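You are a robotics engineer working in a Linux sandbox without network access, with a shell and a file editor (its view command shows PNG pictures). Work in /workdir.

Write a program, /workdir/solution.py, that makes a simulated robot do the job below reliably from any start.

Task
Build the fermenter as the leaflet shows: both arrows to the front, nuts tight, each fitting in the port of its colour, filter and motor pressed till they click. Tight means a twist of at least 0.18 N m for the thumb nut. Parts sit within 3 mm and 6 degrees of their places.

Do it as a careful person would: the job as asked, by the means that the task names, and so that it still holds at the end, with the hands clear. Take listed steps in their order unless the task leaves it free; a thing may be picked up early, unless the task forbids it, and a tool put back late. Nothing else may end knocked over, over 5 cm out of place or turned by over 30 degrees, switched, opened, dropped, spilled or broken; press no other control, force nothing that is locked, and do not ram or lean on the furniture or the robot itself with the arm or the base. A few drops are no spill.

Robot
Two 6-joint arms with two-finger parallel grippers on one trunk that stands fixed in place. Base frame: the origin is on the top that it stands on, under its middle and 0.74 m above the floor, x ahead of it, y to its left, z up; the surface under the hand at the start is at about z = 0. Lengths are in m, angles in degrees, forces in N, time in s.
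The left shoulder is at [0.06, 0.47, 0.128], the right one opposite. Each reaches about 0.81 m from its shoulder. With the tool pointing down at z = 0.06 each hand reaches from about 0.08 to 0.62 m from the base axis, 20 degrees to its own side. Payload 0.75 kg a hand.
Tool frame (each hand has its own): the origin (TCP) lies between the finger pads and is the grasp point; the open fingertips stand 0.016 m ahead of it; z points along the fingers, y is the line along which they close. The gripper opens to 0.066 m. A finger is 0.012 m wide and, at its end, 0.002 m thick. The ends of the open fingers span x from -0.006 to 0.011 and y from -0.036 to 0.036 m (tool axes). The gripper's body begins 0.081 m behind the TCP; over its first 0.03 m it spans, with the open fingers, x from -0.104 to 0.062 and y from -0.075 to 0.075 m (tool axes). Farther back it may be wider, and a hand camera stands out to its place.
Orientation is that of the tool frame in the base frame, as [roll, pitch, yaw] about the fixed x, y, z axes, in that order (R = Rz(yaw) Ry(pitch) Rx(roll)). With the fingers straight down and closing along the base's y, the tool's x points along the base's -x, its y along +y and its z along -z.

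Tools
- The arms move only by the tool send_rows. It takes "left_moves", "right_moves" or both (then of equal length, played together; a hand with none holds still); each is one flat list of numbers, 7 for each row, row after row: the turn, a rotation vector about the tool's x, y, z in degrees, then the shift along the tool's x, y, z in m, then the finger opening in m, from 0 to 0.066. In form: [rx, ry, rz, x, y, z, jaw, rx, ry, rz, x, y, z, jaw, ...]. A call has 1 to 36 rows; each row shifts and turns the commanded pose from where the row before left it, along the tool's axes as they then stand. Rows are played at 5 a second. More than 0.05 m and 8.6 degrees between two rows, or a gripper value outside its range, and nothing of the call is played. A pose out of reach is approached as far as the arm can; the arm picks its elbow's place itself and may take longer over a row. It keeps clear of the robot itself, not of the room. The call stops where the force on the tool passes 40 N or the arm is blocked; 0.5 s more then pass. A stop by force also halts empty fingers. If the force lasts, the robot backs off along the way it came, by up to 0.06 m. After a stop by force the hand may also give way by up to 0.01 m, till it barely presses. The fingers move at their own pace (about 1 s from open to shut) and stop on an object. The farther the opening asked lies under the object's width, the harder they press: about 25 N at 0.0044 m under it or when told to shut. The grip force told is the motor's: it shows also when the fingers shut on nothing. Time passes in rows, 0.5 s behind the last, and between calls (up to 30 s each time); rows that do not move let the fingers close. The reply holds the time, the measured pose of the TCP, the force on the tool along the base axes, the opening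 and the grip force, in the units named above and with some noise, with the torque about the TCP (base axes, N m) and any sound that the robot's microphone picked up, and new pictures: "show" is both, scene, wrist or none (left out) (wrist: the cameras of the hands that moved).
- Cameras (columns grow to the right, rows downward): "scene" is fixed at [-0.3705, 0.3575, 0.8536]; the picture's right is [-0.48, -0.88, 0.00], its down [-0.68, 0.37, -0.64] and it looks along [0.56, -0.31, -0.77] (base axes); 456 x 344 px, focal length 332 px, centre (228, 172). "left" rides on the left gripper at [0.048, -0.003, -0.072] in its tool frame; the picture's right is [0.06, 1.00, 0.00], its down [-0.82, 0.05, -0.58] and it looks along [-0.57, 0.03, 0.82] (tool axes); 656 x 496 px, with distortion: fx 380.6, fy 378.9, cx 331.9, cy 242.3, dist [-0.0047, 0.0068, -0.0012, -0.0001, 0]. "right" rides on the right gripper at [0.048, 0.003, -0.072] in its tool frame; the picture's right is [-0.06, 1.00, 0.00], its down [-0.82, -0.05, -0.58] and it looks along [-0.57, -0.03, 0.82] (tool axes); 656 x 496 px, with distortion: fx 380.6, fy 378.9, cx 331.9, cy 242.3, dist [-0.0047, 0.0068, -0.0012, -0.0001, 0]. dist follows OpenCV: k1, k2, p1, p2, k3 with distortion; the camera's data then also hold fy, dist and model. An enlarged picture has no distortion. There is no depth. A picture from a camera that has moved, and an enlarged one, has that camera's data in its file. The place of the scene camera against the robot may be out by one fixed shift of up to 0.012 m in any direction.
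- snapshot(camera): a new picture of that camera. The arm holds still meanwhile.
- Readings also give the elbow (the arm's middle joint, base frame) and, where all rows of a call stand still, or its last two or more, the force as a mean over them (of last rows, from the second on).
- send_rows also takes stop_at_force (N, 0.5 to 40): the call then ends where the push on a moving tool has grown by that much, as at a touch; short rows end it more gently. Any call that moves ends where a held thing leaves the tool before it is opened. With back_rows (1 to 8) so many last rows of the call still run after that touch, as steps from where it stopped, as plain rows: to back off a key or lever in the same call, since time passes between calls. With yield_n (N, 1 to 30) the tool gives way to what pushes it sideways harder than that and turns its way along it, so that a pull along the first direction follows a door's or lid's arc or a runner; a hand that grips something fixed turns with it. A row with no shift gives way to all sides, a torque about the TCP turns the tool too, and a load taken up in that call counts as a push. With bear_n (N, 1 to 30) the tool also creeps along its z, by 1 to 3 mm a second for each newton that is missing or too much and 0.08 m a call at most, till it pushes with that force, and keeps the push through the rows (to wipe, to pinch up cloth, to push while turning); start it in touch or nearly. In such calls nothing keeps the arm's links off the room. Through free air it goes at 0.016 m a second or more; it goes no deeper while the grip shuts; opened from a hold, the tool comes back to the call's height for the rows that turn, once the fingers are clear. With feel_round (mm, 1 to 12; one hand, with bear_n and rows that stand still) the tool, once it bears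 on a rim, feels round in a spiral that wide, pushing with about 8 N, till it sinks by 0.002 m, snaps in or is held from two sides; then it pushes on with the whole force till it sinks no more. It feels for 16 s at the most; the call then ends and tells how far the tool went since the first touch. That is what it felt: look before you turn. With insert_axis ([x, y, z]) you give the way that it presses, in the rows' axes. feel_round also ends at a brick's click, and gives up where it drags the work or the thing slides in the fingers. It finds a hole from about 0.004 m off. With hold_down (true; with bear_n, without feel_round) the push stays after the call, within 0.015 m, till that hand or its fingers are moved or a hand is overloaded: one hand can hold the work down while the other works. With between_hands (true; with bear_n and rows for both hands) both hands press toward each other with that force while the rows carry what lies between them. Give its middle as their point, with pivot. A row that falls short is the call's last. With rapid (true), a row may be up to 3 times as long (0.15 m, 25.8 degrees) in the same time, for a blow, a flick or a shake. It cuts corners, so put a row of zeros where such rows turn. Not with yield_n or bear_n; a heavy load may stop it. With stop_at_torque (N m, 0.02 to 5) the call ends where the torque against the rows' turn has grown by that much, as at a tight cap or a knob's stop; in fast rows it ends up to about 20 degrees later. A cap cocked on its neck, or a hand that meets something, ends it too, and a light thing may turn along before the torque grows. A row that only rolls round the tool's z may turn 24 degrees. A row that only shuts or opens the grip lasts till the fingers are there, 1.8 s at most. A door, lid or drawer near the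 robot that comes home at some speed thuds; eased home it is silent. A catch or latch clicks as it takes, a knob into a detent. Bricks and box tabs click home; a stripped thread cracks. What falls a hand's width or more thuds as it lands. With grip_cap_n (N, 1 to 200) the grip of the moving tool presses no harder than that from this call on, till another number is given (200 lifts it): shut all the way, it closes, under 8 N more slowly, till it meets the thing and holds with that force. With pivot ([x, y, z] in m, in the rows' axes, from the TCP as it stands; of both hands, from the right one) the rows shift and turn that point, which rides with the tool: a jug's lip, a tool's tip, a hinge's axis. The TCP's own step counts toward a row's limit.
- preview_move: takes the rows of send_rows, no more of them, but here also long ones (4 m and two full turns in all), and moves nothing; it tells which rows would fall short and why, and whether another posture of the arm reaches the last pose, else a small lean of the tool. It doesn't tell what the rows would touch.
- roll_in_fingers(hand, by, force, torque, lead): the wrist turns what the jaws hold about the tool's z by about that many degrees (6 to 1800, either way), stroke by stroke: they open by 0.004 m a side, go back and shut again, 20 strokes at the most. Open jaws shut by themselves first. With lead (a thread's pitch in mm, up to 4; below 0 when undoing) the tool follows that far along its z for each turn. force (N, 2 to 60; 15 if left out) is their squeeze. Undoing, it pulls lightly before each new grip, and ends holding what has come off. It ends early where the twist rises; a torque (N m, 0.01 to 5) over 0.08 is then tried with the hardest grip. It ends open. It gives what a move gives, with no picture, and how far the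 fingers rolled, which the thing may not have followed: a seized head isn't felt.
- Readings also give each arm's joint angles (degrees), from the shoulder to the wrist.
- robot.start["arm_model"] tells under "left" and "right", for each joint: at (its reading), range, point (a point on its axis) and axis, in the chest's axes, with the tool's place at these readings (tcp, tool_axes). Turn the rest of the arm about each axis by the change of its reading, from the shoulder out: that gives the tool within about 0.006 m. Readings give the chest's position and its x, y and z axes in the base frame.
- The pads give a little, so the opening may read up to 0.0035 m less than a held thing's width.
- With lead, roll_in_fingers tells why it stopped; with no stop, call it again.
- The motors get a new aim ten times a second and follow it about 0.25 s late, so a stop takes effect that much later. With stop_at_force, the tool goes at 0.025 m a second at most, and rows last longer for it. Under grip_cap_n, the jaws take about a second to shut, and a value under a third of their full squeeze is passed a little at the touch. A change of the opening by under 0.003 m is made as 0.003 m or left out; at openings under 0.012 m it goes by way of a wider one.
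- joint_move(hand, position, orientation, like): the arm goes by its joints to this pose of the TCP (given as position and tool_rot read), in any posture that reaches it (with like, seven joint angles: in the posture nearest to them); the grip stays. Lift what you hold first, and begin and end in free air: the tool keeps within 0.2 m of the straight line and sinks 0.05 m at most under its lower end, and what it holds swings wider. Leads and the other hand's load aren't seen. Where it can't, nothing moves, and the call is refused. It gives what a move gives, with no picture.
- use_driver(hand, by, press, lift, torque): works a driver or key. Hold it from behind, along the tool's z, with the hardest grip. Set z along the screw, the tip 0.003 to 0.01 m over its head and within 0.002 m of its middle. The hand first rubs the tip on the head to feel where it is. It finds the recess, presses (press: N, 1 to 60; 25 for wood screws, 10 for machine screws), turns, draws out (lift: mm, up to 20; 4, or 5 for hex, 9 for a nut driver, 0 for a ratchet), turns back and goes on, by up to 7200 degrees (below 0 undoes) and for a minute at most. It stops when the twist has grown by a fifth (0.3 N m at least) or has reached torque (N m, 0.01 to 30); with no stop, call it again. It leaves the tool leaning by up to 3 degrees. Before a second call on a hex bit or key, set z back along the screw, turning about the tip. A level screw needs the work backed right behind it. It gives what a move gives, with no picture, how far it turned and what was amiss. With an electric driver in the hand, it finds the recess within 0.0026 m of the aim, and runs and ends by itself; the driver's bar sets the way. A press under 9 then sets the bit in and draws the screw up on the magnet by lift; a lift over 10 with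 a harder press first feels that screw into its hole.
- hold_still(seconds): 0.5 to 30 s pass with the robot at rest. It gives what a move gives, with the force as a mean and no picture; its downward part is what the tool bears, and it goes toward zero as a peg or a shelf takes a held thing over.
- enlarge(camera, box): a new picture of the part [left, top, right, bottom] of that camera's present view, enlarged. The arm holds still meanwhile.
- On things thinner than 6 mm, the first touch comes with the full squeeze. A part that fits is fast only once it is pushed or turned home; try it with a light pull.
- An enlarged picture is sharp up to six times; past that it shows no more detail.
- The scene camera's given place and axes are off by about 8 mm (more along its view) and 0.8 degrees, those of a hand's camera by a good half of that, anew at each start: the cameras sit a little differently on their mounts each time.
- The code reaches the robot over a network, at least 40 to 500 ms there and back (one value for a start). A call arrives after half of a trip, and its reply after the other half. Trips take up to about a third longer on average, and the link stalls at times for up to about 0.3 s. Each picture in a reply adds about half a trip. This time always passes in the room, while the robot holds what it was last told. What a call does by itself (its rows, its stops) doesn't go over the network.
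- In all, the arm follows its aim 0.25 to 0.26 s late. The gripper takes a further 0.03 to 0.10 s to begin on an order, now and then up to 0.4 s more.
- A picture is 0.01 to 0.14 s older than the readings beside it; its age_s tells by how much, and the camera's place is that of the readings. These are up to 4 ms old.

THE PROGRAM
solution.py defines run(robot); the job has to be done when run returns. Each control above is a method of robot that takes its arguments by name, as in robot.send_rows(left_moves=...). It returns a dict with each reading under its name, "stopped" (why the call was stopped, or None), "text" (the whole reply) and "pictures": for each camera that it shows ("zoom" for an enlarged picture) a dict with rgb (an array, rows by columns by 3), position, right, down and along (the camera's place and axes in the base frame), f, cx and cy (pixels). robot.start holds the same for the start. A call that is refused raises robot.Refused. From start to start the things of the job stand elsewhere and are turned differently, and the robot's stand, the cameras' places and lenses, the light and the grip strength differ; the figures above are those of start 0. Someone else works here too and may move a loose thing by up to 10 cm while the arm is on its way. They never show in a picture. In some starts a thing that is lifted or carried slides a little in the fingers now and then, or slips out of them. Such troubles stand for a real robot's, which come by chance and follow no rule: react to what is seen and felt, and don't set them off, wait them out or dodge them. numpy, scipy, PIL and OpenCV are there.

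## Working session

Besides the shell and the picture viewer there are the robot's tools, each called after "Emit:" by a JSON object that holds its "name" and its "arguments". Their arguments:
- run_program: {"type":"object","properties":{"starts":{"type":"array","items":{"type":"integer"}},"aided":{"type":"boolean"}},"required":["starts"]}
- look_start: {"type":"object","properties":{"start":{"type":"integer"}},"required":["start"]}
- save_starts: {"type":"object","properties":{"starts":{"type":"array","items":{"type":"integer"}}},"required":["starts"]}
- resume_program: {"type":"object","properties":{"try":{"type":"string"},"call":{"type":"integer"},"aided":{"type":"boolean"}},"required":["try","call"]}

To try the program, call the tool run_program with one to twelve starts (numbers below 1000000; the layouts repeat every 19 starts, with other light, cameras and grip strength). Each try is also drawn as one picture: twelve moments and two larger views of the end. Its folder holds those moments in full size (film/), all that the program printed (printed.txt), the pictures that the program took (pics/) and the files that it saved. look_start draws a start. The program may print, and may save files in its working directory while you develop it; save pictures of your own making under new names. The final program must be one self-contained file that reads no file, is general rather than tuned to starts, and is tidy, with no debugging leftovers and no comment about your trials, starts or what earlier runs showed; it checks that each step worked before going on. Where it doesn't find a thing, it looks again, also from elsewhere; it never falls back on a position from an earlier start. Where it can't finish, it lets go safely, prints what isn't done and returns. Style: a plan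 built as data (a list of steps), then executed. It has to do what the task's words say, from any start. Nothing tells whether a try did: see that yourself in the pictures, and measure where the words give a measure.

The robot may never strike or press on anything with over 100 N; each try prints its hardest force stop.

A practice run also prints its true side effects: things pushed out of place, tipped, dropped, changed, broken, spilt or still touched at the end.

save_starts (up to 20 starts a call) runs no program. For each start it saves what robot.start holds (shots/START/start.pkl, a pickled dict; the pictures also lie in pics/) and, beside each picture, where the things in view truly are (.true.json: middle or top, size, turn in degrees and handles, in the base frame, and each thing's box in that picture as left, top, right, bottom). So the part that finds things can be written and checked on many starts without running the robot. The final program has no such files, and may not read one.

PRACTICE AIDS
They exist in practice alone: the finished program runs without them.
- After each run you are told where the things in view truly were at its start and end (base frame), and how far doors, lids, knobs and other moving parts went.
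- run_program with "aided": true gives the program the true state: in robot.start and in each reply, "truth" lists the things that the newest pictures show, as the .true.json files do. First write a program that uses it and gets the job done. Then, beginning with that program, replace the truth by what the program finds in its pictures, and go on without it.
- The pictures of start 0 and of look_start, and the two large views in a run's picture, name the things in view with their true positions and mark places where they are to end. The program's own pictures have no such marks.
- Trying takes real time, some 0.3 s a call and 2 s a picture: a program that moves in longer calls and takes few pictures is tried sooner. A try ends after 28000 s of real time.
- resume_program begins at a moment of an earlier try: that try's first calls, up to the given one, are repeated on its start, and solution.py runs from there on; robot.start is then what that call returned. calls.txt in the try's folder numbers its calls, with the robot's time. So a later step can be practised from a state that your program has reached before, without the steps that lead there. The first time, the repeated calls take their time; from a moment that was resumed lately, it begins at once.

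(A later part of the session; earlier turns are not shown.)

```bash
cd /workdir && wc -l src/*.py dev/*.py && cat src/10_head.py src/20_fit.py
```

```text
   102 src/10_head.py
   244 src/20_fit.py
   156 src/30_parts.py
   148 src/40_kin.py
   121 src/45_room.py
   122 src/50_arm.py
   204 src/60_bench.py
    84 src/63_seed.py
    72 src/65_find.py
   302 src/70_job.py
    56 src/80_plan.py
    13 dev/a1.py
     9 dev/aid.py
    62 dev/base0.py
    28 dev/brief.py
    15 dev/c1.py
    47 dev/c2.py
    23 dev/c3.py
   150 dev/dbg.py
    20 dev/e1.py
    86 dev/e2.py
    25 dev/e3.py
    16 dev/exp.py
    15 dev/f1.py
    18 dev/fr.py
    22 dev/g1.py
    11 dev/g2.py
    27 dev/g3.py
   117 dev/geo.py
    46 dev/lib.py
    12 dev/mm.py
    15 dev/mont.py
    18 dev/prof.py
    32 dev/survey.py
    13 dev/tab.py
    16 dev/v.py
  2467 total
"""Builds the fermenter of the leaflet with two soft arms.

The arms' readings are only roughly true, so every grasp and every insertion
is steered by the hand cameras: edge models of the parts are fitted to the
pictures, which tells both where the hand is and how a part sits in it.
Lengths are in metres; angles are in degrees unless a name says otherwise.
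"""
from typing import NamedTuple

import cv2
import numpy as np
from numpy.linalg import inv, norm
from scipy.ndimage import map_coordinates
from scipy.spatial.transform import Rotation

# ------------------------------------------------------------------ geometry

X, Y, Z = np.eye(3)


def unit(v):
    return v / np.maximum(norm(v, axis=-1, keepdims=True), 1e-12)


def rot(radians):
    return cv2.Rodrigues(np.array(radians, float))[0]


def rotvec(R):
    return Rotation.from_matrix(R[:3, :3]).as_rotvec()


def rx(angle):
    return rot(X * np.radians(angle))


def ry(angle):
    return rot(Y * np.radians(angle))


def rz(angle):
    return rot(Z * np.radians(angle))


def pose(R=np.eye(3), p=(0, 0, 0)):
    T = np.eye(4)
    T[:3, :3], T[:3, 3] = R[:3, :3], p
    return T


def shift(x=0.0, y=0.0, z=0.0):
    return pose(p=(x, y, z))


def apply(T, points):
    return np.asarray(points, float) @ T[:3, :3].T + T[:3, 3]


def twist(T):
    """A pose as six numbers: its rotation vector (radians) and its shift."""
    return np.r_[rotvec(T), T[:3, 3]]


def untwist(v):
    return pose(rot(v[:3]), v[3:])


def wrap(angle):
    return (angle + 180) % 360 - 180


def heading(v):
    return np.degrees(np.arctan2(v[1], v[0]))


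def angle_between(a, b):
    return np.degrees(np.arctan2(norm(np.cross(a, b)), np.dot(a, b)))


def swing(a, b):
    """The least rotation that turns direction a into direction b."""
    return rot(unit(np.cross(a, b)) * np.radians(angle_between(a, b)))


def adjoint(T):
    """Carries a small twist from the frame T into the frame that T is given in."""
    A = np.zeros((6, 6))
    A[:3, :3] = A[3:, 3:] = T[:3, :3]
    A[3:, :3] = np.cross(T[:3, 3], T[:3, :3].T).T
    return A


def spread(turn, move):
    """Covariance of a twist from its spreads in degrees and metres."""
    return np.diag(np.r_[np.radians(turn) * np.ones(3), move * np.ones(3)] ** 2)


def carry(T, covariance):
    """A twist's covariance, carried from the frame T into the frame that T is given in."""
    return adjoint(T) @ covariance @ adjoint(T).T



# --------------------------------------------------------------- edge models

# The step in Lab colour that is met on going into a face of each kind.
KEYS = {
    "any": (0, 0, 0), "dark": (-1, 0, 0), "bright": (1, 0, 0),
    "red": (0, 0.85, 0.53), "green": (0, -0.87, 0.5), "blue": (0, 0.25, -0.97),
    "yellow": (0, 0, 1), "brass": (0, 0.22, 0.97), "teal": (0, -0.93, -0.36),
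}


class Solid:
    """Upright drums (x, y, low, high, radius), blocks (two corners) and flat rings (z, inner, outer)."""

    def __init__(self, drums=(), blocks=(), rings=()):
        self.drums, self.blocks, self.rings = list(drums), list(blocks), list(rings)

    def hides(self, points, eye, margin):
        """Which points lie behind or in the solid, grown by margin."""
        ray = eye - points
        ray[np.abs(ray) < 1e-9] = 1e-9
        hidden = np.zeros(len(points), bool)
        for *at, low, high, radius in self.drums:
            ends = (np.array([[low - margin], [high + margin]]) - points[:, 2]) / ray[:, 2]
            first, last = np.maximum(ends.min(0), 0), np.minimum(ends.max(0), 1)
            off = points[:, :2] - at
            nearest = np.clip(-np.sum(off * ray[:, :2], 1) / np.sum(ray[:, :2] ** 2, 1), first, last)
            hidden |= (first < last) & (norm(off + nearest[:, None] * ray[:, :2], axis=1) < radius + margin)
        for low, high in self.blocks:
            ends = (np.array([np.subtract(low, margin), np.add(high, margin)])[:, None] - points) / ray
            hidden |= np.maximum(ends.min(0).max(1), 0) < np.minimum(ends.max(0).min(1), 1)
        for z, inner, outer in self.rings:
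            t = (z - points[:, 2]) / ray[:, 2]
            r = norm(points[:, :2] + t[:, None] * ray[:, :2], axis=1)
            hidden |= (t > 1e-3) & (t < 1) & (r > inner - margin) & (r < outer + margin)
        return hidden

    def distance(self, points):
        gaps = [np.stack([np.hypot(points[..., 0] - x, points[..., 1] - y) - radius,
                          np.abs(points[..., 2] - (low + high) / 2) - (high - low) / 2], -1)
                for x, y, low, high, radius in self.drums]
        gaps += [np.maximum(low - points, points - high) for low, high in self.blocks]
        return np.min([norm(np.maximum(gap, 0), axis=-1) + np.minimum(gap.max(-1), 0) for gap in gaps], axis=0)

    def balls(self):
        """Balls (x, y, z, radius) that fill the drums."""
        balls = []
        for x, y, low, high, radius in self.drums:
            size = min(radius, (high - low) / 2)
            for z in np.linspace(low + size, high - size, 1 + int(np.ceil((high - low - 2 * size) / 0.012))):
                for a in np.linspace(0, 2 * np.pi, 1 + int(np.ceil(12 * (1 - size / radius))), endpoint=False):
                    balls.append((x + (radius - size) * np.cos(a), y + (radius - size) * np.sin(a), z, size))
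        return np.array(balls)


class Shape:
    """The edges of a part, and the solid that hides some of them, in the part's frame."""

    def __init__(self):
        self.edges = np.zeros((0, 15))  # point, tangent, way into the keyed face, key, side from which it shows
        self.walls, self.solid = [], Solid()

    def add(self, points, tangents, inward, key, side=(0, 0, 0)):
        self.edges = np.vstack([self.edges, np.hstack(np.broadcast_arrays(points, tangents, inward, KEYS[key], side))])

    def circle(self, at, z, radius, key="any", n=32, half=0, arc=(0, 360), inward=None):
        """A level circle; half is 1 for only its near side, -1 for only its far side."""
        a = np.radians(arc[0] + (arc[1] - arc[0]) * (np.arange(n) + 0.5) / n)
        out = np.c_[np.cos(a), np.sin(a), 0 * a]
        self.add(np.r_[at, z] + radius * out, np.cross(Z, out), -out if inward is None else inward, key, half * out)

    def line(self, a, b, key="any", n=10, up=Z):
        """A straight edge; seen from above, its keyed face lies on its left."""
        a, b = np.array(a, float), np.array(b, float)
        along = unit(b - a)
        self.add(a + np.outer((np.arange(n) + 0.5) / n, b - a), along, np.cross(up, along), key)

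    def cylinder(self, at, low, high, radius, key="any", n=10):
        """An upright solid cylinder, with n samples on either outline of its wall."""
        self.walls.append((np.array(at, float), low, high, radius, key, n))
        self.solid.drums.append((*at, low, high, radius))

    def outline(self, eye):
        """The edge samples that a camera at eye can see."""
        rows = [self.edges]
        for at, low, high, radius, key, n in self.walls:
            to_eye = eye[:2] - at
            opening = np.arccos(min(1.0, radius / max(norm(to_eye), 1e-9)))
            for side in (-1, 1):
                a = np.arctan2(to_eye[1], to_eye[0]) + side * opening
                out = np.array([np.cos(a), np.sin(a), 0])
                row = np.tile(np.r_[np.r_[at, 0] + radius * out, Z, -out, KEYS[key], 0, 0, 0], (n, 1))
                row[:, 2] = low + (high - low) * (np.arange(n) + 0.5) / max(n, 1)
                rows.append(row)
        edges = np.vstack(rows)
        facing = np.sum((eye - edges[:, :3]) * edges[:, 12:], axis=1) >= 0
        return edges[facing & ~self.solid.hides(edges[:, :3], eye, -0.0003)]


class View:
    """One picture, free of distortion, ready for edge searches."""

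    def __init__(self, picture):
        f = picture["f"]
        self.K = np.array([[f, 0, picture["cx"] - 0.5], [0, picture.get("fy", f), picture["cy"] - 0.5], [0, 0, 1]])
        self.rgb = np.ascontiguousarray(picture["rgb"], np.uint8)
        if picture.get("dist") is not None:
            self.rgb = cv2.undistort(self.rgb, self.K, np.array(picture["dist"], float))
        self.size = np.array(self.rgb.shape[1::-1])
        self.lab = cv2.cvtColor(cv2.GaussianBlur(self.rgb.astype(np.float32) / 255, (0, 0), 0.8), cv2.COLOR_RGB2Lab)
        self.fine = [cv2.Sobel(self.lab, -1, 1 - k, k, scale=1 / 8) for k in (0, 1)]
        self.coarse = [cv2.GaussianBlur(slope, (0, 0), 1.5) for slope in self.fine]
        axes = np.array([picture["right"], picture["down"], picture["along"]], float).T
        self.told = pose(Rotation.from_matrix(axes).as_matrix(), picture["position"])
        self.place = self.told
        self.blind = np.zeros(self.rgb.shape[:2], bool)
        self.screens = []  # solids that may stand in front, each with the camera's pose in its frame

    def project(self, points):
        points = np.asarray(points, float)
        return points[..., :2] / np.maximum(points[..., 2:], 1e-3) * np.diag(self.K)[:2] + self.K[:2, 2]

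    def ray(self, pixel):
        pixel = np.asarray(pixel, float)
        flat = (pixel - self.K[:2, 2]) / np.diag(self.K)[:2]
        return unit(np.concatenate([flat, np.ones(flat.shape[:-1] + (1,))], axis=-1))

    def pixel(self, points):
        """Where points of the base frame show."""
        return self.project(apply(inv(self.place), points))

    def ground(self, pixel, z):
        """The point of the base frame at height z that a pixel shows."""
        ray = self.ray(pixel) @ self.place[:3, :3].T
        return self.place[:3, 3] + ray * (z - self.place[2, 3]) / np.minimum(ray[..., 2:], -1e-3)

    def shows(self, pixels):
        inside = np.all((pixels > 3) & (pixels < self.size - 4), axis=-1)
        at = np.clip(np.rint(pixels), 0, self.size - 1).astype(int)
        return inside & ~self.blind[at[..., 1], at[..., 0]]

    def unhidden(self, points):
        """Which points of the camera's frame show in the picture, with nothing in front."""
        seen = (points[:, 2] > 0.02) & self.shows(self.project(points))
        for screen, into in self.screens:
            seen &= ~screen.hides(apply(into, points), into[:3, 3], 0.0015)
        return seen

    def sees(self, point):
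        return self.unhidden(apply(inv(self.place), [point]))[0]

    def samples(self, shape, T):
        """Visible edge samples of a shape at pose T: point, pixel, inward normal, key."""
        edges = shape.outline(inv(T)[:3, 3])
        edges = edges[self.unhidden(apply(T, edges[:, :3]))]
        points = apply(T, edges[:, :3])
        pixels = self.project(points)
        along = self.project(points + 1e-4 * edges[:, 3:6] @ T[:3, :3].T) - pixels
        inward = self.project(points + 1e-4 * edges[:, 6:9] @ T[:3, :3].T) - pixels
        normals = unit(along[:, ::-1] * (1, -1))
        normals[np.sum(normals * inward, 1) < 0] *= -1
        return edges[:, :3], pixels, normals, edges[:, 9:12]

    def steps(self, slopes, pixels, normals, keys, stretch):
        """How sharply the colour steps as keyed along a stretch of edge, for several pixels of each sample."""
        along, across = (normals[:, ::-1] * (1, -1))[:, None], 0
        for offset in stretch:
            at = (pixels + offset * along).astype(np.float32)
            for slope, share in zip(slopes, normals.T.astype(np.float32) / len(stretch)):
                across += cv2.remap(slope, at, None, cv2.INTER_LINEAR) * share[:, None, None]
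        keyed = np.einsum("nmc,nc->nm", across, keys.astype(np.float32))
        return np.where(keys.any(1)[:, None], np.maximum(keyed, 0), np.abs(across[..., 0])) * self.shows(pixels)


class Fit:
    """A shape's pose in a camera's frame, with how well the picture bears it out."""

    def __init__(self, T, weight=np.zeros((6, 6)), hits=0, count=0):
        self.T, self.weight, self.hits, self.count = T, weight, hits, count
        self.share = hits / max(count, 1)
        self.merit = hits * self.share ** 2

    def good(self, share=0.5, hits=25):
        return self.share >= share and self.hits >= hits


def sensitivity(view, T, points, normals):
    """Pixels that each sample moves along its normal for a twist of the shape."""
    seen = apply(T, points)
    pull = normals * np.diag(view.K)[:2] / seen[:, 2:]
    pull = np.c_[pull, -np.sum(pull * seen[:, :2], 1) / seen[:, 2]] @ T[:3, :3]
    return np.c_[np.cross(points, pull), pull]


def nearest_edges(view, pixels, normals, keys, width):
    """For each sample, the offset of the likeliest edge along its normal, and its strength."""
    offsets = np.arange(-2.5 * width - 1, 2.5 * width + 1.01, 0.5)
    line = pixels[:, None] + offsets[:, None] * normals[:, None]
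    step = view.steps(view.fine, line, normals, keys, (-3, -1.5, 0, 1.5, 3))
    before, here, after = step[:, :-2], step[:, 1:-1], step[:, 2:]
    strength = here ** 2 / (here ** 2 + 2.0 ** 2) * ((here > before) & (here >= after) & (here > 0.6))
    best = np.arange(len(pixels)), np.argmax(strength * np.exp(-0.5 * (offsets[1:-1] / width) ** 2), axis=1)
    bend = np.minimum(before[best] - 2 * here[best] + after[best], -1e-6)
    return offsets[1:-1][best[1]] + np.clip(0.25 * (before[best] - after[best]) / bend, -0.25, 0.25), strength[best]


def refine(view, shape, guess, doubt, T, widths=(6, 4, 3, 2, 2, 1.4, 1, 1, 0.8)):
    """Pulls a shape from T onto the picture's edges; doubt is the guess's covariance in the camera's frame."""
    prior = inv(carry(inv(guess), doubt))
    for width in widths:
        points, pixels, normals, keys = view.samples(shape, T)
        if len(points) < 8:
            return Fit(guess)
        offset, strength = nearest_edges(view, pixels, normals, keys, width)
        J, away, step = sensitivity(view, T, points, normals), twist(inv(guess) @ T), np.zeros(6)
        for _ in range(4):
            trust = np.sqrt(strength) / (1 + ((offset - J @ step) / width) ** 2) ** 2 / (1.5 * width) ** 2
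            weight = (J.T * trust) @ J
            step = np.linalg.solve(weight + prior, (J.T * trust) @ offset - prior @ away)
        T = T @ untwist(step)
    hits = np.sum((np.abs(offset - J @ step) < 0.9) & (strength > 0.2))
    return Fit(T, weight, int(hits), len(points))


def match(view, shape, guesses, doubt, reach, tries=4):
    """Slides a shape over the picture, up to reach pixels from each guess, and refines its best places."""
    line = 2.5 * np.arange(-round(reach / 2.5), round(reach / 2.5) + 1)
    moves, places = np.stack(np.meshgrid(line, line), -1).reshape(-1, 2), []
    for guess in guesses:
        _, pixels, normals, keys = view.samples(shape, guess)
        if len(pixels) < 8:
            continue
        some, middle = slice(None, None, 1 + len(pixels) // 200), pixels.mean(0)
        step = view.steps(view.coarse, pixels[some, None] + moves, normals[some], keys[some], (-2, 2))
        score = (np.mean(step / (step + 1.2), 0) - 0.2) * len(pixels) ** 0.3
        for _ in range(tries):
            move = moves[np.argmax(score)]
            places.append((score.max(), guess, middle, move))
            score[norm(moves - move, axis=1) < 7] = -9
    fits = [refine(view, shape, guess, doubt, pose(guess, swing(view.ray(at), view.ray(at + move)) @ guess[:3, 3]))
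            for score, guess, at, move in sorted(places, key=lambda place: -place[0])[:tries] if score > -9]
    return max(fits, key=lambda fit: fit.merit, default=Fit(guesses[0]))
```

```bash
cd /workdir && cat src/30_parts.py src/40_kin.py src/45_room.py
```

```text
# ----------------------------------------------------------------- the parts
# Each part has its axis along z. The stand's and the plate's arrows point along
# -y. A fitting has its origin where its collar rests on the plate or holder.

AXIS = (0.0, 0.0)
RIM, STUD_TOP, STUD_OUT, VESSEL_FLOOR = 0.138, 0.159, 0.078, 0.036
PLATE_TOP, BOSS_TOP, PORT_OUT = 0.008, 0.034, 0.034
SHAFT_TOP, NUT_TOP, MOTOR_TOP, CAP_TOP, FILTER_TOP, HOLDER_TOP = 0.146, 0.0172, 0.077, 0.030, 0.0227, 0.104
PORTS = {colour: rz(angle)[:2, 0] * PORT_OUT
         for colour, angle in dict(yellow=18, dark=90, green=162, red=234, blue=306).items()}
SLOTS = {name: np.array([0.055 * i, 0.028 * j]) for name, (i, j) in dict(
    red=(1, 1), blue=(0, 1), green=(-1, -1), yellow=(0, -1), filter=(1, -1), condenser=(-1, 1)).items()}
COLOURS = dict(green="green", yellow="yellow", blue="blue", red="red", condenser="dark", filter="bright", motor="teal")
NUTS = ("first nut", "second nut")
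RODS = dict(yellow=(0.080, 0.003), blue=(0.085, 0.006), red=(0.085, 0.006), green=(0.090, 0.003),
            condenser=(0.020, 0.006))  # length and radius


def add_arrow(shape, tip, z):
    corners = [(0, -tip, z), (0.009, 0.012 - tip, z), (-0.009, 0.012 - tip, z)]
    for k in range(3):
        shape.line(corners[k - 1], corners[k], "dark", 6)


def add_flange(shape, top, lug_end, lug_side):
    """The round flange with two lugs that the stand and the plate share."""
    for side in (0, 180):
        shape.circle(AXIS, top, 0.06, n=44, arc=(side + 13, side + 167))
        lug = np.array([[0.061, -lug_side, top], [lug_end, -lug_side, top],
                        [lug_end, lug_side, top], [0.061, lug_side, top]]) @ rz(side).T
        for a, b in zip(lug, lug[1:]):
            shape.line(a, b, n=8)
        shape.solid.blocks.append((lug.min(0) - 0.008 * Z, lug.max(0)))


def stand_shape(covered=False):
    shape, base = Shape(), 0.030
    corners = np.array([[-0.095, -0.08, 0], [0.095, -0.08, 0], [0.095, 0.08, 0], [-0.095, 0.08, 0]])
    for a, b in zip(corners, np.roll(corners, -1, 0)):
        points, along = a + np.outer(np.linspace(0.06, 0.94, 24), b - a), unit(b - a)
        inward = np.cross(Z, along)
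        shape.add(points + 0.0008 * inward + base * Z, along, inward, "bright", inward)
    add_arrow(shape, 0.074, base)
    shape.cylinder(AXIS, base, RIM - 0.016, 0.052, n=0)
    for x in (-STUD_OUT, STUD_OUT):
        shape.cylinder((x, 0), base, RIM - 0.008, 0.006, n=14)
        shape.circle((x, 0), base, 0.006, n=10, half=1)
    if not covered:
        add_flange(shape, RIM, 0.086, 0.008)
        shape.circle(AXIS, RIM, 0.051, n=48, half=-1)
        shape.circle(AXIS, RIM - 0.003, 0.048, n=64)
        shape.solid.rings += [(RIM, 0.051, 0.06), (RIM - 0.003, 0.048, 0.06), (RIM - 0.008, 0.048, 0.06)]
        for x in (-STUD_OUT, STUD_OUT):
            shape.cylinder((x, 0), RIM, STUD_TOP - 0.002, 0.003, n=5)
    return shape


def plate_shape():
    shape = Shape()
    for colour, bore in dict(yellow=0.0034, dark=0.0073, green=0.0032, red=0.0061, blue=0.0061).items():
        shape.circle(PORTS[colour], PLATE_TOP, 0.0133, colour, 40)
        shape.circle(PORTS[colour], PLATE_TOP, bore, n=14)
    add_flange(shape, PLATE_TOP, 0.090, 0.012)
    add_arrow(shape, 0.057, PLATE_TOP)
    shape.cylinder(AXIS, 0, PLATE_TOP, 0.06, n=0)
    shape.cylinder(AXIS, PLATE_TOP, BOSS_TOP - 0.001, 0.013, n=6)
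    shape.circle(AXIS, PLATE_TOP, 0.013, n=20, half=1)
    for x in (-STUD_OUT, STUD_OUT):
        shape.circle((x, 0), PLATE_TOP, 0.0036, n=10)
    return shape


def shaft_shape():
    shape = Shape()
    shape.circle(AXIS, 0.004, 0.047, n=72)
    shape.circle(AXIS, 0.004, 0.040, n=60)
    shape.cylinder(AXIS, 0.075, SHAFT_TOP - 0.005, 0.005, n=18)
    shape.circle(AXIS, SHAFT_TOP, 0.0025, n=10, half=-1)
    shape.cylinder(AXIS, 0.02, 0.065, 0.019, n=0)
    return shape


def nut_shape():
    shape = Shape()
    shape.cylinder(AXIS, 0.006, NUT_TOP, 0.0135, "brass", 4)
    shape.circle(AXIS, NUT_TOP, 0.0135, "brass", 48, half=-1)
    shape.circle(AXIS, NUT_TOP, 0.0135, n=30, half=1)
    shape.circle(AXIS, 0.006, 0.0135, "brass", 48, half=1)
    shape.circle(AXIS, NUT_TOP, 0.0031, "dark", 14)
    return shape


def motor_shape():
    shape = Shape()
    shape.cylinder(AXIS, 0.024, MOTOR_TOP - 0.004, 0.018, "teal", 28)
    shape.cylinder(AXIS, 0, 0.024, 0.018, n=10)
    shape.circle(AXIS, 0.024, 0.018, "teal", 64, half=1, inward=Z)
    shape.circle(AXIS, 0, 0.018, n=48)
    shape.circle(AXIS, MOTOR_TOP, 0.016, n=32)
    return shape


def leaflet_shape():
    shape, sheet = Shape(), pose(rx(61), (0, -0.1, 0.007))
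    outline = [(-0.21, 0.28), (-0.21, 0), (0.21, 0), (0.21, 0.28)]
    picture = [(0.06, 0.012), (0.14, 0.012), (0.14, 0.081), (0.06, 0.081), (0.06, 0.012)]
    for corners, key in ((outline, "bright"), (picture, "dark"), ([(0, 0.01), (0, 0.27)], "any"),
                         ([(-0.2, 0.098), (0.2, 0.098)], "any")):
        corners = apply(sheet, np.c_[corners, np.zeros(len(corners))])
        for a, b in zip(corners, corners[1:]):
            shape.line(a, b, key, int(norm(b - a) / 0.006), sheet[:3, 2])
    return shape


def add_head(shape, name, at=AXIS, z=0.0):
    """What shows of a fitting above the plate or the holder."""
    if name == "condenser":
        shape.cylinder(at, z, z + 0.058, 0.0114, "dark", 20)
        shape.circle(at, z, 0.0114, "dark", 36, half=1)
        shape.circle(at, z + 0.058, 0.0114, "dark", 20, half=-1)
        shape.cylinder(at, z, z + 0.074, 0.005, n=0)
    elif name == "filter":
        shape.cylinder(at, z, z + 0.014, 0.007, n=5)
        shape.circle(at, z, 0.007, n=20, half=1)
        shape.cylinder(at, z + 0.014, z + FILTER_TOP, 0.0125, n=4)
        shape.circle(at, z + 0.014, 0.0125, n=32, half=1)
        shape.circle(at, z + FILTER_TOP, 0.0125, "bright", 44)
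        shape.cylinder(at, z, z + 0.035, 0.003, n=0)
    else:
        shape.cylinder(at, z, z + CAP_TOP - 0.001, 0.0099, name, 12)
        shape.circle(at, z + 0.0003, 0.0099, name, 32, half=1)
        shape.circle(at, z + CAP_TOP - 0.001, 0.0099, name, 32, half=-1)
        shape.cylinder(at, z, z + 0.040, 0.0035, n=0)
    return shape


def fitting_shape(name):
    shape = add_head(Shape(), name)
    if name in RODS:
        length, radius = RODS[name]
        shape.cylinder(AXIS, 0.004 - length, 0, radius, n=int(length / 0.003))
        shape.circle(AXIS, -length, radius - 0.002, n=12, half=1)
    return shape


def holder_shape(stock):
    shape = Shape()
    corners = np.array([[-1, -1, 0], [1, -1, 0], [1, 1, 0], [-1, 1, 0]]) * (0.085, 0.055, 0) + HOLDER_TOP * Z
    for k in range(4):
        shape.line(corners[k - 1], corners[k], n=28)
    for name in stock:
        add_head(shape, name, SLOTS[name], HOLDER_TOP)
    return shape



# ---------------------------------------------------------------- kinematics
# Joints: waist, shoulder, elbow, forearm roll, wrist pitch, wrist roll.

UPPER_ARM, FOREARM, HAND, UPPER_ARM_SET = 0.30594, 0.3, 0.1997, 78.69
JOINT_LOW = np.array([-170, -100, 35, -120, 15, -170])
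JOINT_HIGH = np.array([170, 66, 158, 120, 122, 170])


def euler(order, *angles):
    return Rotation.from_euler(order, np.stack(angles, -1), degrees=True).as_matrix()


def links(shoulder, q):
    """Elbow, wrist, the forearm's axes and the tool pose, for one posture or many."""
    q = np.asarray(q, float).T
    forearm = euler("ZY", q[0], q[1] + q[2] - 90)
    elbow = shoulder + UPPER_ARM * euler("ZY", q[0], q[1] - UPPER_ARM_SET)[..., 0]
    wrist = elbow + FOREARM * forearm[..., 0]
    T = np.zeros(q.shape[1:] + (4, 4))
    T[..., :3, :3] = forearm @ euler("XYX", *q[3:]) @ ry(90)
    T[..., :3, 3], T[..., 3, 3] = wrist + HAND * T[..., :3, 2], 1
    return elbow, wrist, forearm, T


def forward(shoulder, q):
    return links(shoulder, q)[3]


def backward(shoulder, T):
    """The joints for one tool pose or many; out of reach, the elbow comes out straight."""
    wrist = T[..., :3, 3] - HAND * T[..., :3, 2] - shoulder
    span = np.clip(norm(wrist, axis=-1), 0.02, UPPER_ARM + FOREARM - 1e-6)
    waist = np.degrees(np.arctan2(wrist[..., 1], wrist[..., 0]))
    rise = np.degrees(np.arctan2(wrist[..., 2], norm(wrist[..., :2], axis=-1)))
    upper = rise + np.degrees(np.arccos((UPPER_ARM ** 2 + span ** 2 - FOREARM ** 2) / (2 * UPPER_ARM * span)))
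    lower = rise - np.degrees(np.arccos((FOREARM ** 2 + span ** 2 - UPPER_ARM ** 2) / (2 * FOREARM * span)))
    hand = np.swapaxes(euler("ZY", waist, -lower), -1, -2) @ T[..., :3, :3] @ ry(-90)
    arm = np.stack([waist, UPPER_ARM_SET - upper, 90 - UPPER_ARM_SET + upper - lower], -1)
    return np.concatenate([arm, Rotation.from_matrix(hand).as_euler("XYX", degrees=True)], -1)


def joint_twists(shoulder, q):
    """The twist in the base frame for a radian of each joint, as columns."""
    elbow, wrist, forearm, T = links(shoulder, q)
    axes = np.array([Z, forearm[:, 1], forearm[:, 1], forearm[:, 0], (forearm @ rx(q[3]))[:, 1], T[:3, 2]])
    return np.c_[axes, np.cross([shoulder, shoulder, elbow, wrist, wrist, wrist], axes)].T


class ArmModel:
    """Turns an arm's readings into true poses, by errors that Calibration estimates."""

    # Spreads of the errors: six joint offsets, a twist of the base, a twist of the camera.
    SPREAD = np.r_[np.radians([0.7, 0.3, 0.4, 2.2, 2.5, 2.2, 0.3, 0.3, 0.01]), 0.007, 0.004, 0.002,
                   np.radians([0.35, 0.35, 0.35]), 0.004, 0.004, 0.004]

    def __init__(self, shoulder, mount):
        self.shoulder, self.nominal_mount, self.errors = shoulder, mount, np.zeros(18)

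    def base(self):
        return shift(*self.shoulder) @ untwist(self.errors[6:12]) @ shift(*-self.shoulder)

    def mount(self):
        return self.nominal_mount @ untwist(self.errors[12:])

    def tool(self, q):
        return self.base() @ forward(self.shoulder, q + np.degrees(self.errors[:6]))

    def joints(self, T):
        return backward(self.shoulder, inv(self.base()) @ T) - np.degrees(self.errors[:6])

    def camera(self, q):
        """The camera's pose, and its twist in the base frame for a unit of each error."""
        place = self.tool(q) @ self.mount()
        joints = joint_twists(self.shoulder, q + np.degrees(self.errors[:6]))
        return place, np.hstack([joints, adjoint(shift(*self.shoulder)), adjoint(place)])


def tempered(weight, floor):
    """A fit's weight, made no surer than the covariance floor allows."""
    return weight @ inv(3 * np.eye(6) + floor @ weight)


class Calibration:
    """Estimates both arms' errors from all sightings of level things of known height."""

    def __init__(self, models):
        self.models, self.marks, self.sightings, self.finger_fits = models, [], [], []
        self.covariance = np.diag(np.tile(ArmModel.SPREAD, len(models)) ** 2)

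    def columns(self, model):
        return slice(18 * self.models.index(model), 18 * self.models.index(model) + 18)

    def doubt(self, model, q):
        """Covariance of a camera's pose, in the base frame."""
        J = model.camera(q)[1]
        return J @ self.covariance[self.columns(model), self.columns(model)] @ J.T

    def add_fingers(self, model, fit):
        self.finger_fits.append((model, fit.T, tempered(fit.weight, spread(0.5, 0.0003))))
        self.solve()

    def add_sighting(self, model, q, mark, fit):
        """Takes in a fit of a thing; gives the thing's mark, a new one if it has none or has been moved."""
        weight = tempered(fit.weight, spread(0.1, 0.0002))
        if mark is not None:
            miss, J, _ = self.equation(model, q, mark, fit.T, weight)
            if miss @ weight @ inv(np.eye(6) + J @ self.covariance @ J.T @ weight) @ miss > 60:
                mark = None
        if mark is None:
            mark, T = len(self.marks), model.camera(q)[0] @ fit.T
            self.marks.append(pose(rz(heading(T[:, 0])), (*T[:2, 3], 0)))
        self.sightings.append((model, q, mark, fit.T, weight))
        self.solve()
        return mark

    def equation(self, model, q, mark, T, weight):
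        """How far a sighting misses its mark, and how that changes with each unknown."""
        first, (place, moves) = 18 * len(self.models), model.camera(q)
        J = np.zeros((6, first + 3 * len(self.marks)))
        J[:, self.columns(model)] = -adjoint(inv(self.marks[mark])) @ moves
        J[2:5, first + 3 * mark:first + 3 * mark + 3] = np.eye(3)
        return twist(inv(place @ T) @ self.marks[mark]), J, weight

    def equations(self, size):
        for sighting in self.sightings:
            yield self.equation(*sighting)
        for model, T, weight in self.finger_fits:
            J = np.zeros((6, size))
            J[:, self.columns(model)][:, 12:] = -adjoint(model.mount())
            yield twist(inv(model.mount() @ T)), J, weight

    def solve(self):
        first = 18 * len(self.models)
        prior = np.r_[np.tile(ArmModel.SPREAD, len(self.models)), np.ones(3 * len(self.marks))] ** -2
        for tolerance in (1e3, 100, 15, 15):
            normal = np.diag(prior)
            pull = -prior * np.concatenate([m.errors for m in self.models] + [np.zeros(3 * len(self.marks))])
            for miss, J, weight in self.equations(len(prior)):
                weight = weight / (1 + miss @ weight @ miss / tolerance)
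                normal += J.T @ weight @ J
                pull -= J.T @ weight @ miss
            step = np.linalg.solve(normal, pull)
            for model in self.models:
                model.errors = model.errors + step[self.columns(model)]
            self.marks = [T @ untwist(np.r_[0, 0, s, 0]) for T, s in zip(self.marks, step[first:].reshape(-1, 3))]
        self.covariance = inv(normal)

# ------------------------------------------------------- the hand and the room

OPEN = 0.066
PAD = np.array([0, 0, 0.008])  # the middle of the pads' touch, in the tool frame
TILTS, SPINS = np.arange(-70, 71, 10), np.arange(0, 360, 10)
ROUGH_HAND = np.array([(0, 0, -0.02, 0.055), (0, 0, -0.095, 0.08), (-0.085, 0, -0.12, 0.04), (0, 0, -0.16, 0.045)])
FINGER_EDGE = np.array([[0.0135, 0.0188, -0.015], [0.0086, 0.0019, 0.016], [0.0086, 0, 0.016],
                        [-0.001, 0, 0.016], [-0.024, 0.0065, -0.035]])


def finger_edge(width, side):
    """A finger's outline as the hand's own camera sees it, in the tool frame."""
    return (FINGER_EDGE + width / 2 * Y) * (1, side, 1)


def finger_shape(width):
    shape = Shape()
    for side in (-1, 1):
        edge = finger_edge(width, side)
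        for a, b, inward, n in zip(edge, edge[1:], (-side * Y, -X, side * Y, side * Y), (24, 2, 12, 24)):
            shape.add(a + np.outer((np.arange(n) + 0.5) / n, b - a), unit(b - a), inward, "dark")
    return shape


def finger_mask(view, mount, width):
    """The pixels that the fingers and their carriages cover."""
    mask = np.zeros(view.blind.shape, np.uint8)
    for side in (-1, 1):
        edge = view.project(apply(inv(mount), finger_edge(width, side)))
        carriage = edge[0] + (edge[1] - edge[0]) * 0.05
        root = edge[3] + (edge[4] - edge[3]) * 3
        border = side * 10 * view.size[0]
        outline = [(border, carriage[1]), carriage, *edge[1:], root, (border, root[1])]
        cv2.fillPoly(mask, [np.rint(outline).astype(np.int32)], 1)
    return cv2.dilate(mask, np.ones((9, 9))) > 0


def hand_solid(width):
    """The hand as it blocks the other camera's view, in the tool frame."""
    blocks = [((-0.045, -0.075, -0.2), (0.065, 0.075, -0.075))]
    for low, high, back, front, thick in ((-0.006, 0.0115, 0.005, 0.016, 0.006), (-0.015, 0.017, -0.015, 0.005, 0.019),
                                          (-0.029, 0.026, -0.08, -0.015, 0.028)):
        for y in (width / 2, -width / 2 - thick):
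            blocks.append(((low, y, back), (high, y + thick, front)))
    return Solid(blocks=blocks)


def hand_balls(width):
    """Balls (x, y, z, radius) that fill the hand, in the tool frame."""
    balls = [(0.052, 0, -0.08, 0.015), (-0.095, 0, -0.119, 0.03), (-0.06, 0, -0.13, 0.024),
             (-0.005, 0, -0.135, 0.04), (0, 0, -0.175, 0.04)]
    balls += [(x, y, -0.093, 0.018) for x in (-0.027, 0.010) for y in np.linspace(-0.06, 0.06, 7)]
    for back in (-0.0148, -0.011, -0.006, 0, 0.008, 0.018, 0.03, 0.043, 0.056, 0.069):
        half = np.interp(back, [-0.016, 0.042, 0.075], [0.001, 0.0123, 0.014])
        low = np.interp(back, [-0.016, 0.035, 0.056], [-0.001, -0.024, -0.029])
        high = np.interp(back, [-0.016, 0.048], [0.0086, 0.0255])
        balls += [(x, side * (width / 2 + half), -back, half)
                  for x in np.linspace(low + half, high - half, 3) for side in (-1, 1)]
    return np.array(balls)


def arm_balls(shoulder, postures, carried):
    """Centres and radii of the balls of an arm in many postures, with those its tool carries."""
    elbow, wrist, _, T = links(shoulder, postures)
    along = np.linspace(0.2, 1, 5)[:, None]
    centres = np.concatenate([shoulder + along * (elbow - shoulder)[:, None],
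                              elbow[:, None] + along * (wrist - elbow)[:, None],
                              carried[:, :3] @ np.swapaxes(T[:, :3, :3], 1, 2) + T[:, None, :3, 3]], axis=1)
    return centres, np.r_[np.full(10, 0.045), carried[:, 3]]


class Thing:
    """A part or an obstacle, and where it was last seen."""

    def __init__(self, name, shape, bulk, hold=0.0, radius=0.0, T=None):
        self.name, self.shape, self.bulk, self.T = name, shape, bulk, T
        self.hold, self.radius = hold, radius  # where along its axis it is gripped, and its radius there
        heights = [z for drum in bulk.drums for z in drum[2:4]] + [end[2] for block in bulk.blocks for end in block]
        self.tip, self.top = min(heights), max(heights)
        self.mark, self.built, self.clicked = None, False, False

    def grips(self):
        """Tool poses in the part's frame, for each tilt against its axis and each spin about it."""
        return np.array([[pose(rz(spin) @ ry(180 - tilt), self.hold * Z) @ shift(*-PAD) for spin in SPINS]
                         for tilt in TILTS])


def turned(*drums):
    """A solid of drums (low, high, radius) on one axis."""
    return Solid([(*AXIS, *drum) for drum in drums])


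def fitting(name):
    drums = dict(condenser=[(0, 0.060, 0.0114), (0.060, 0.074, 0.005)],
                 filter=[(0, 0.014, 0.007), (0.014, FILTER_TOP, 0.0125), (FILTER_TOP, 0.035, 0.003)]
                 ).get(name, [(0, CAP_TOP, 0.01), (CAP_TOP, 0.040, 0.003)])
    hold, radius = dict(condenser=(0.044, 0.0114), filter=(0.0155, 0.0125)).get(name, (0.016, 0.01))
    if name in RODS:
        drums.append((-RODS[name][0], 0, RODS[name][1]))
    return Thing(name, fitting_shape(name), turned(*drums), hold, radius)


def inventory():
    stand, plate = turned((0, RIM, 0.06)), turned((0, PLATE_TOP, 0.06), (PLATE_TOP, BOSS_TOP, 0.013))
    stand.blocks.append(((-0.095, -0.083, 0), (0.095, 0.08, 0.03)))
    for x in (-STUD_OUT, STUD_OUT):
        stand.drums += [(x, 0, 0, RIM, 0.011), (x, 0, RIM, STUD_TOP, 0.003)]
        plate.drums.append((x, 0, 0, PLATE_TOP, 0.015))
    board = [((-0.21, -0.105 + 0.14 * k / 8, 0), (0.21, 0.1, 0.27 * (k + 1) / 8)) for k in range(8)]
    things = [
        Thing("stand", stand_shape(), stand),
        Thing("holder", holder_shape(SLOTS), Solid(blocks=[((-0.085, -0.055, 0), (0.085, 0.055, HOLDER_TOP))])),
        Thing("leaflet", leaflet_shape(), Solid(blocks=board)),
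        Thing("shaft", shaft_shape(), turned((0, 0.006, 0.047), (0, 0.07, 0.022), (0.07, SHAFT_TOP, 0.005)), 0.12, 0.005),
        Thing("plate", plate_shape(), plate, 0.021, 0.013),
        Thing("motor", motor_shape(), turned((0, MOTOR_TOP, 0.018), (MOTOR_TOP, 0.083, 0.006)), 0.058, 0.018),
        *(Thing(name, nut_shape(), turned((0, NUT_TOP, 0.0135)), 0.013, 0.0135) for name in NUTS),
        *map(fitting, SLOTS)]
    return {thing.name: thing for thing in things}
```

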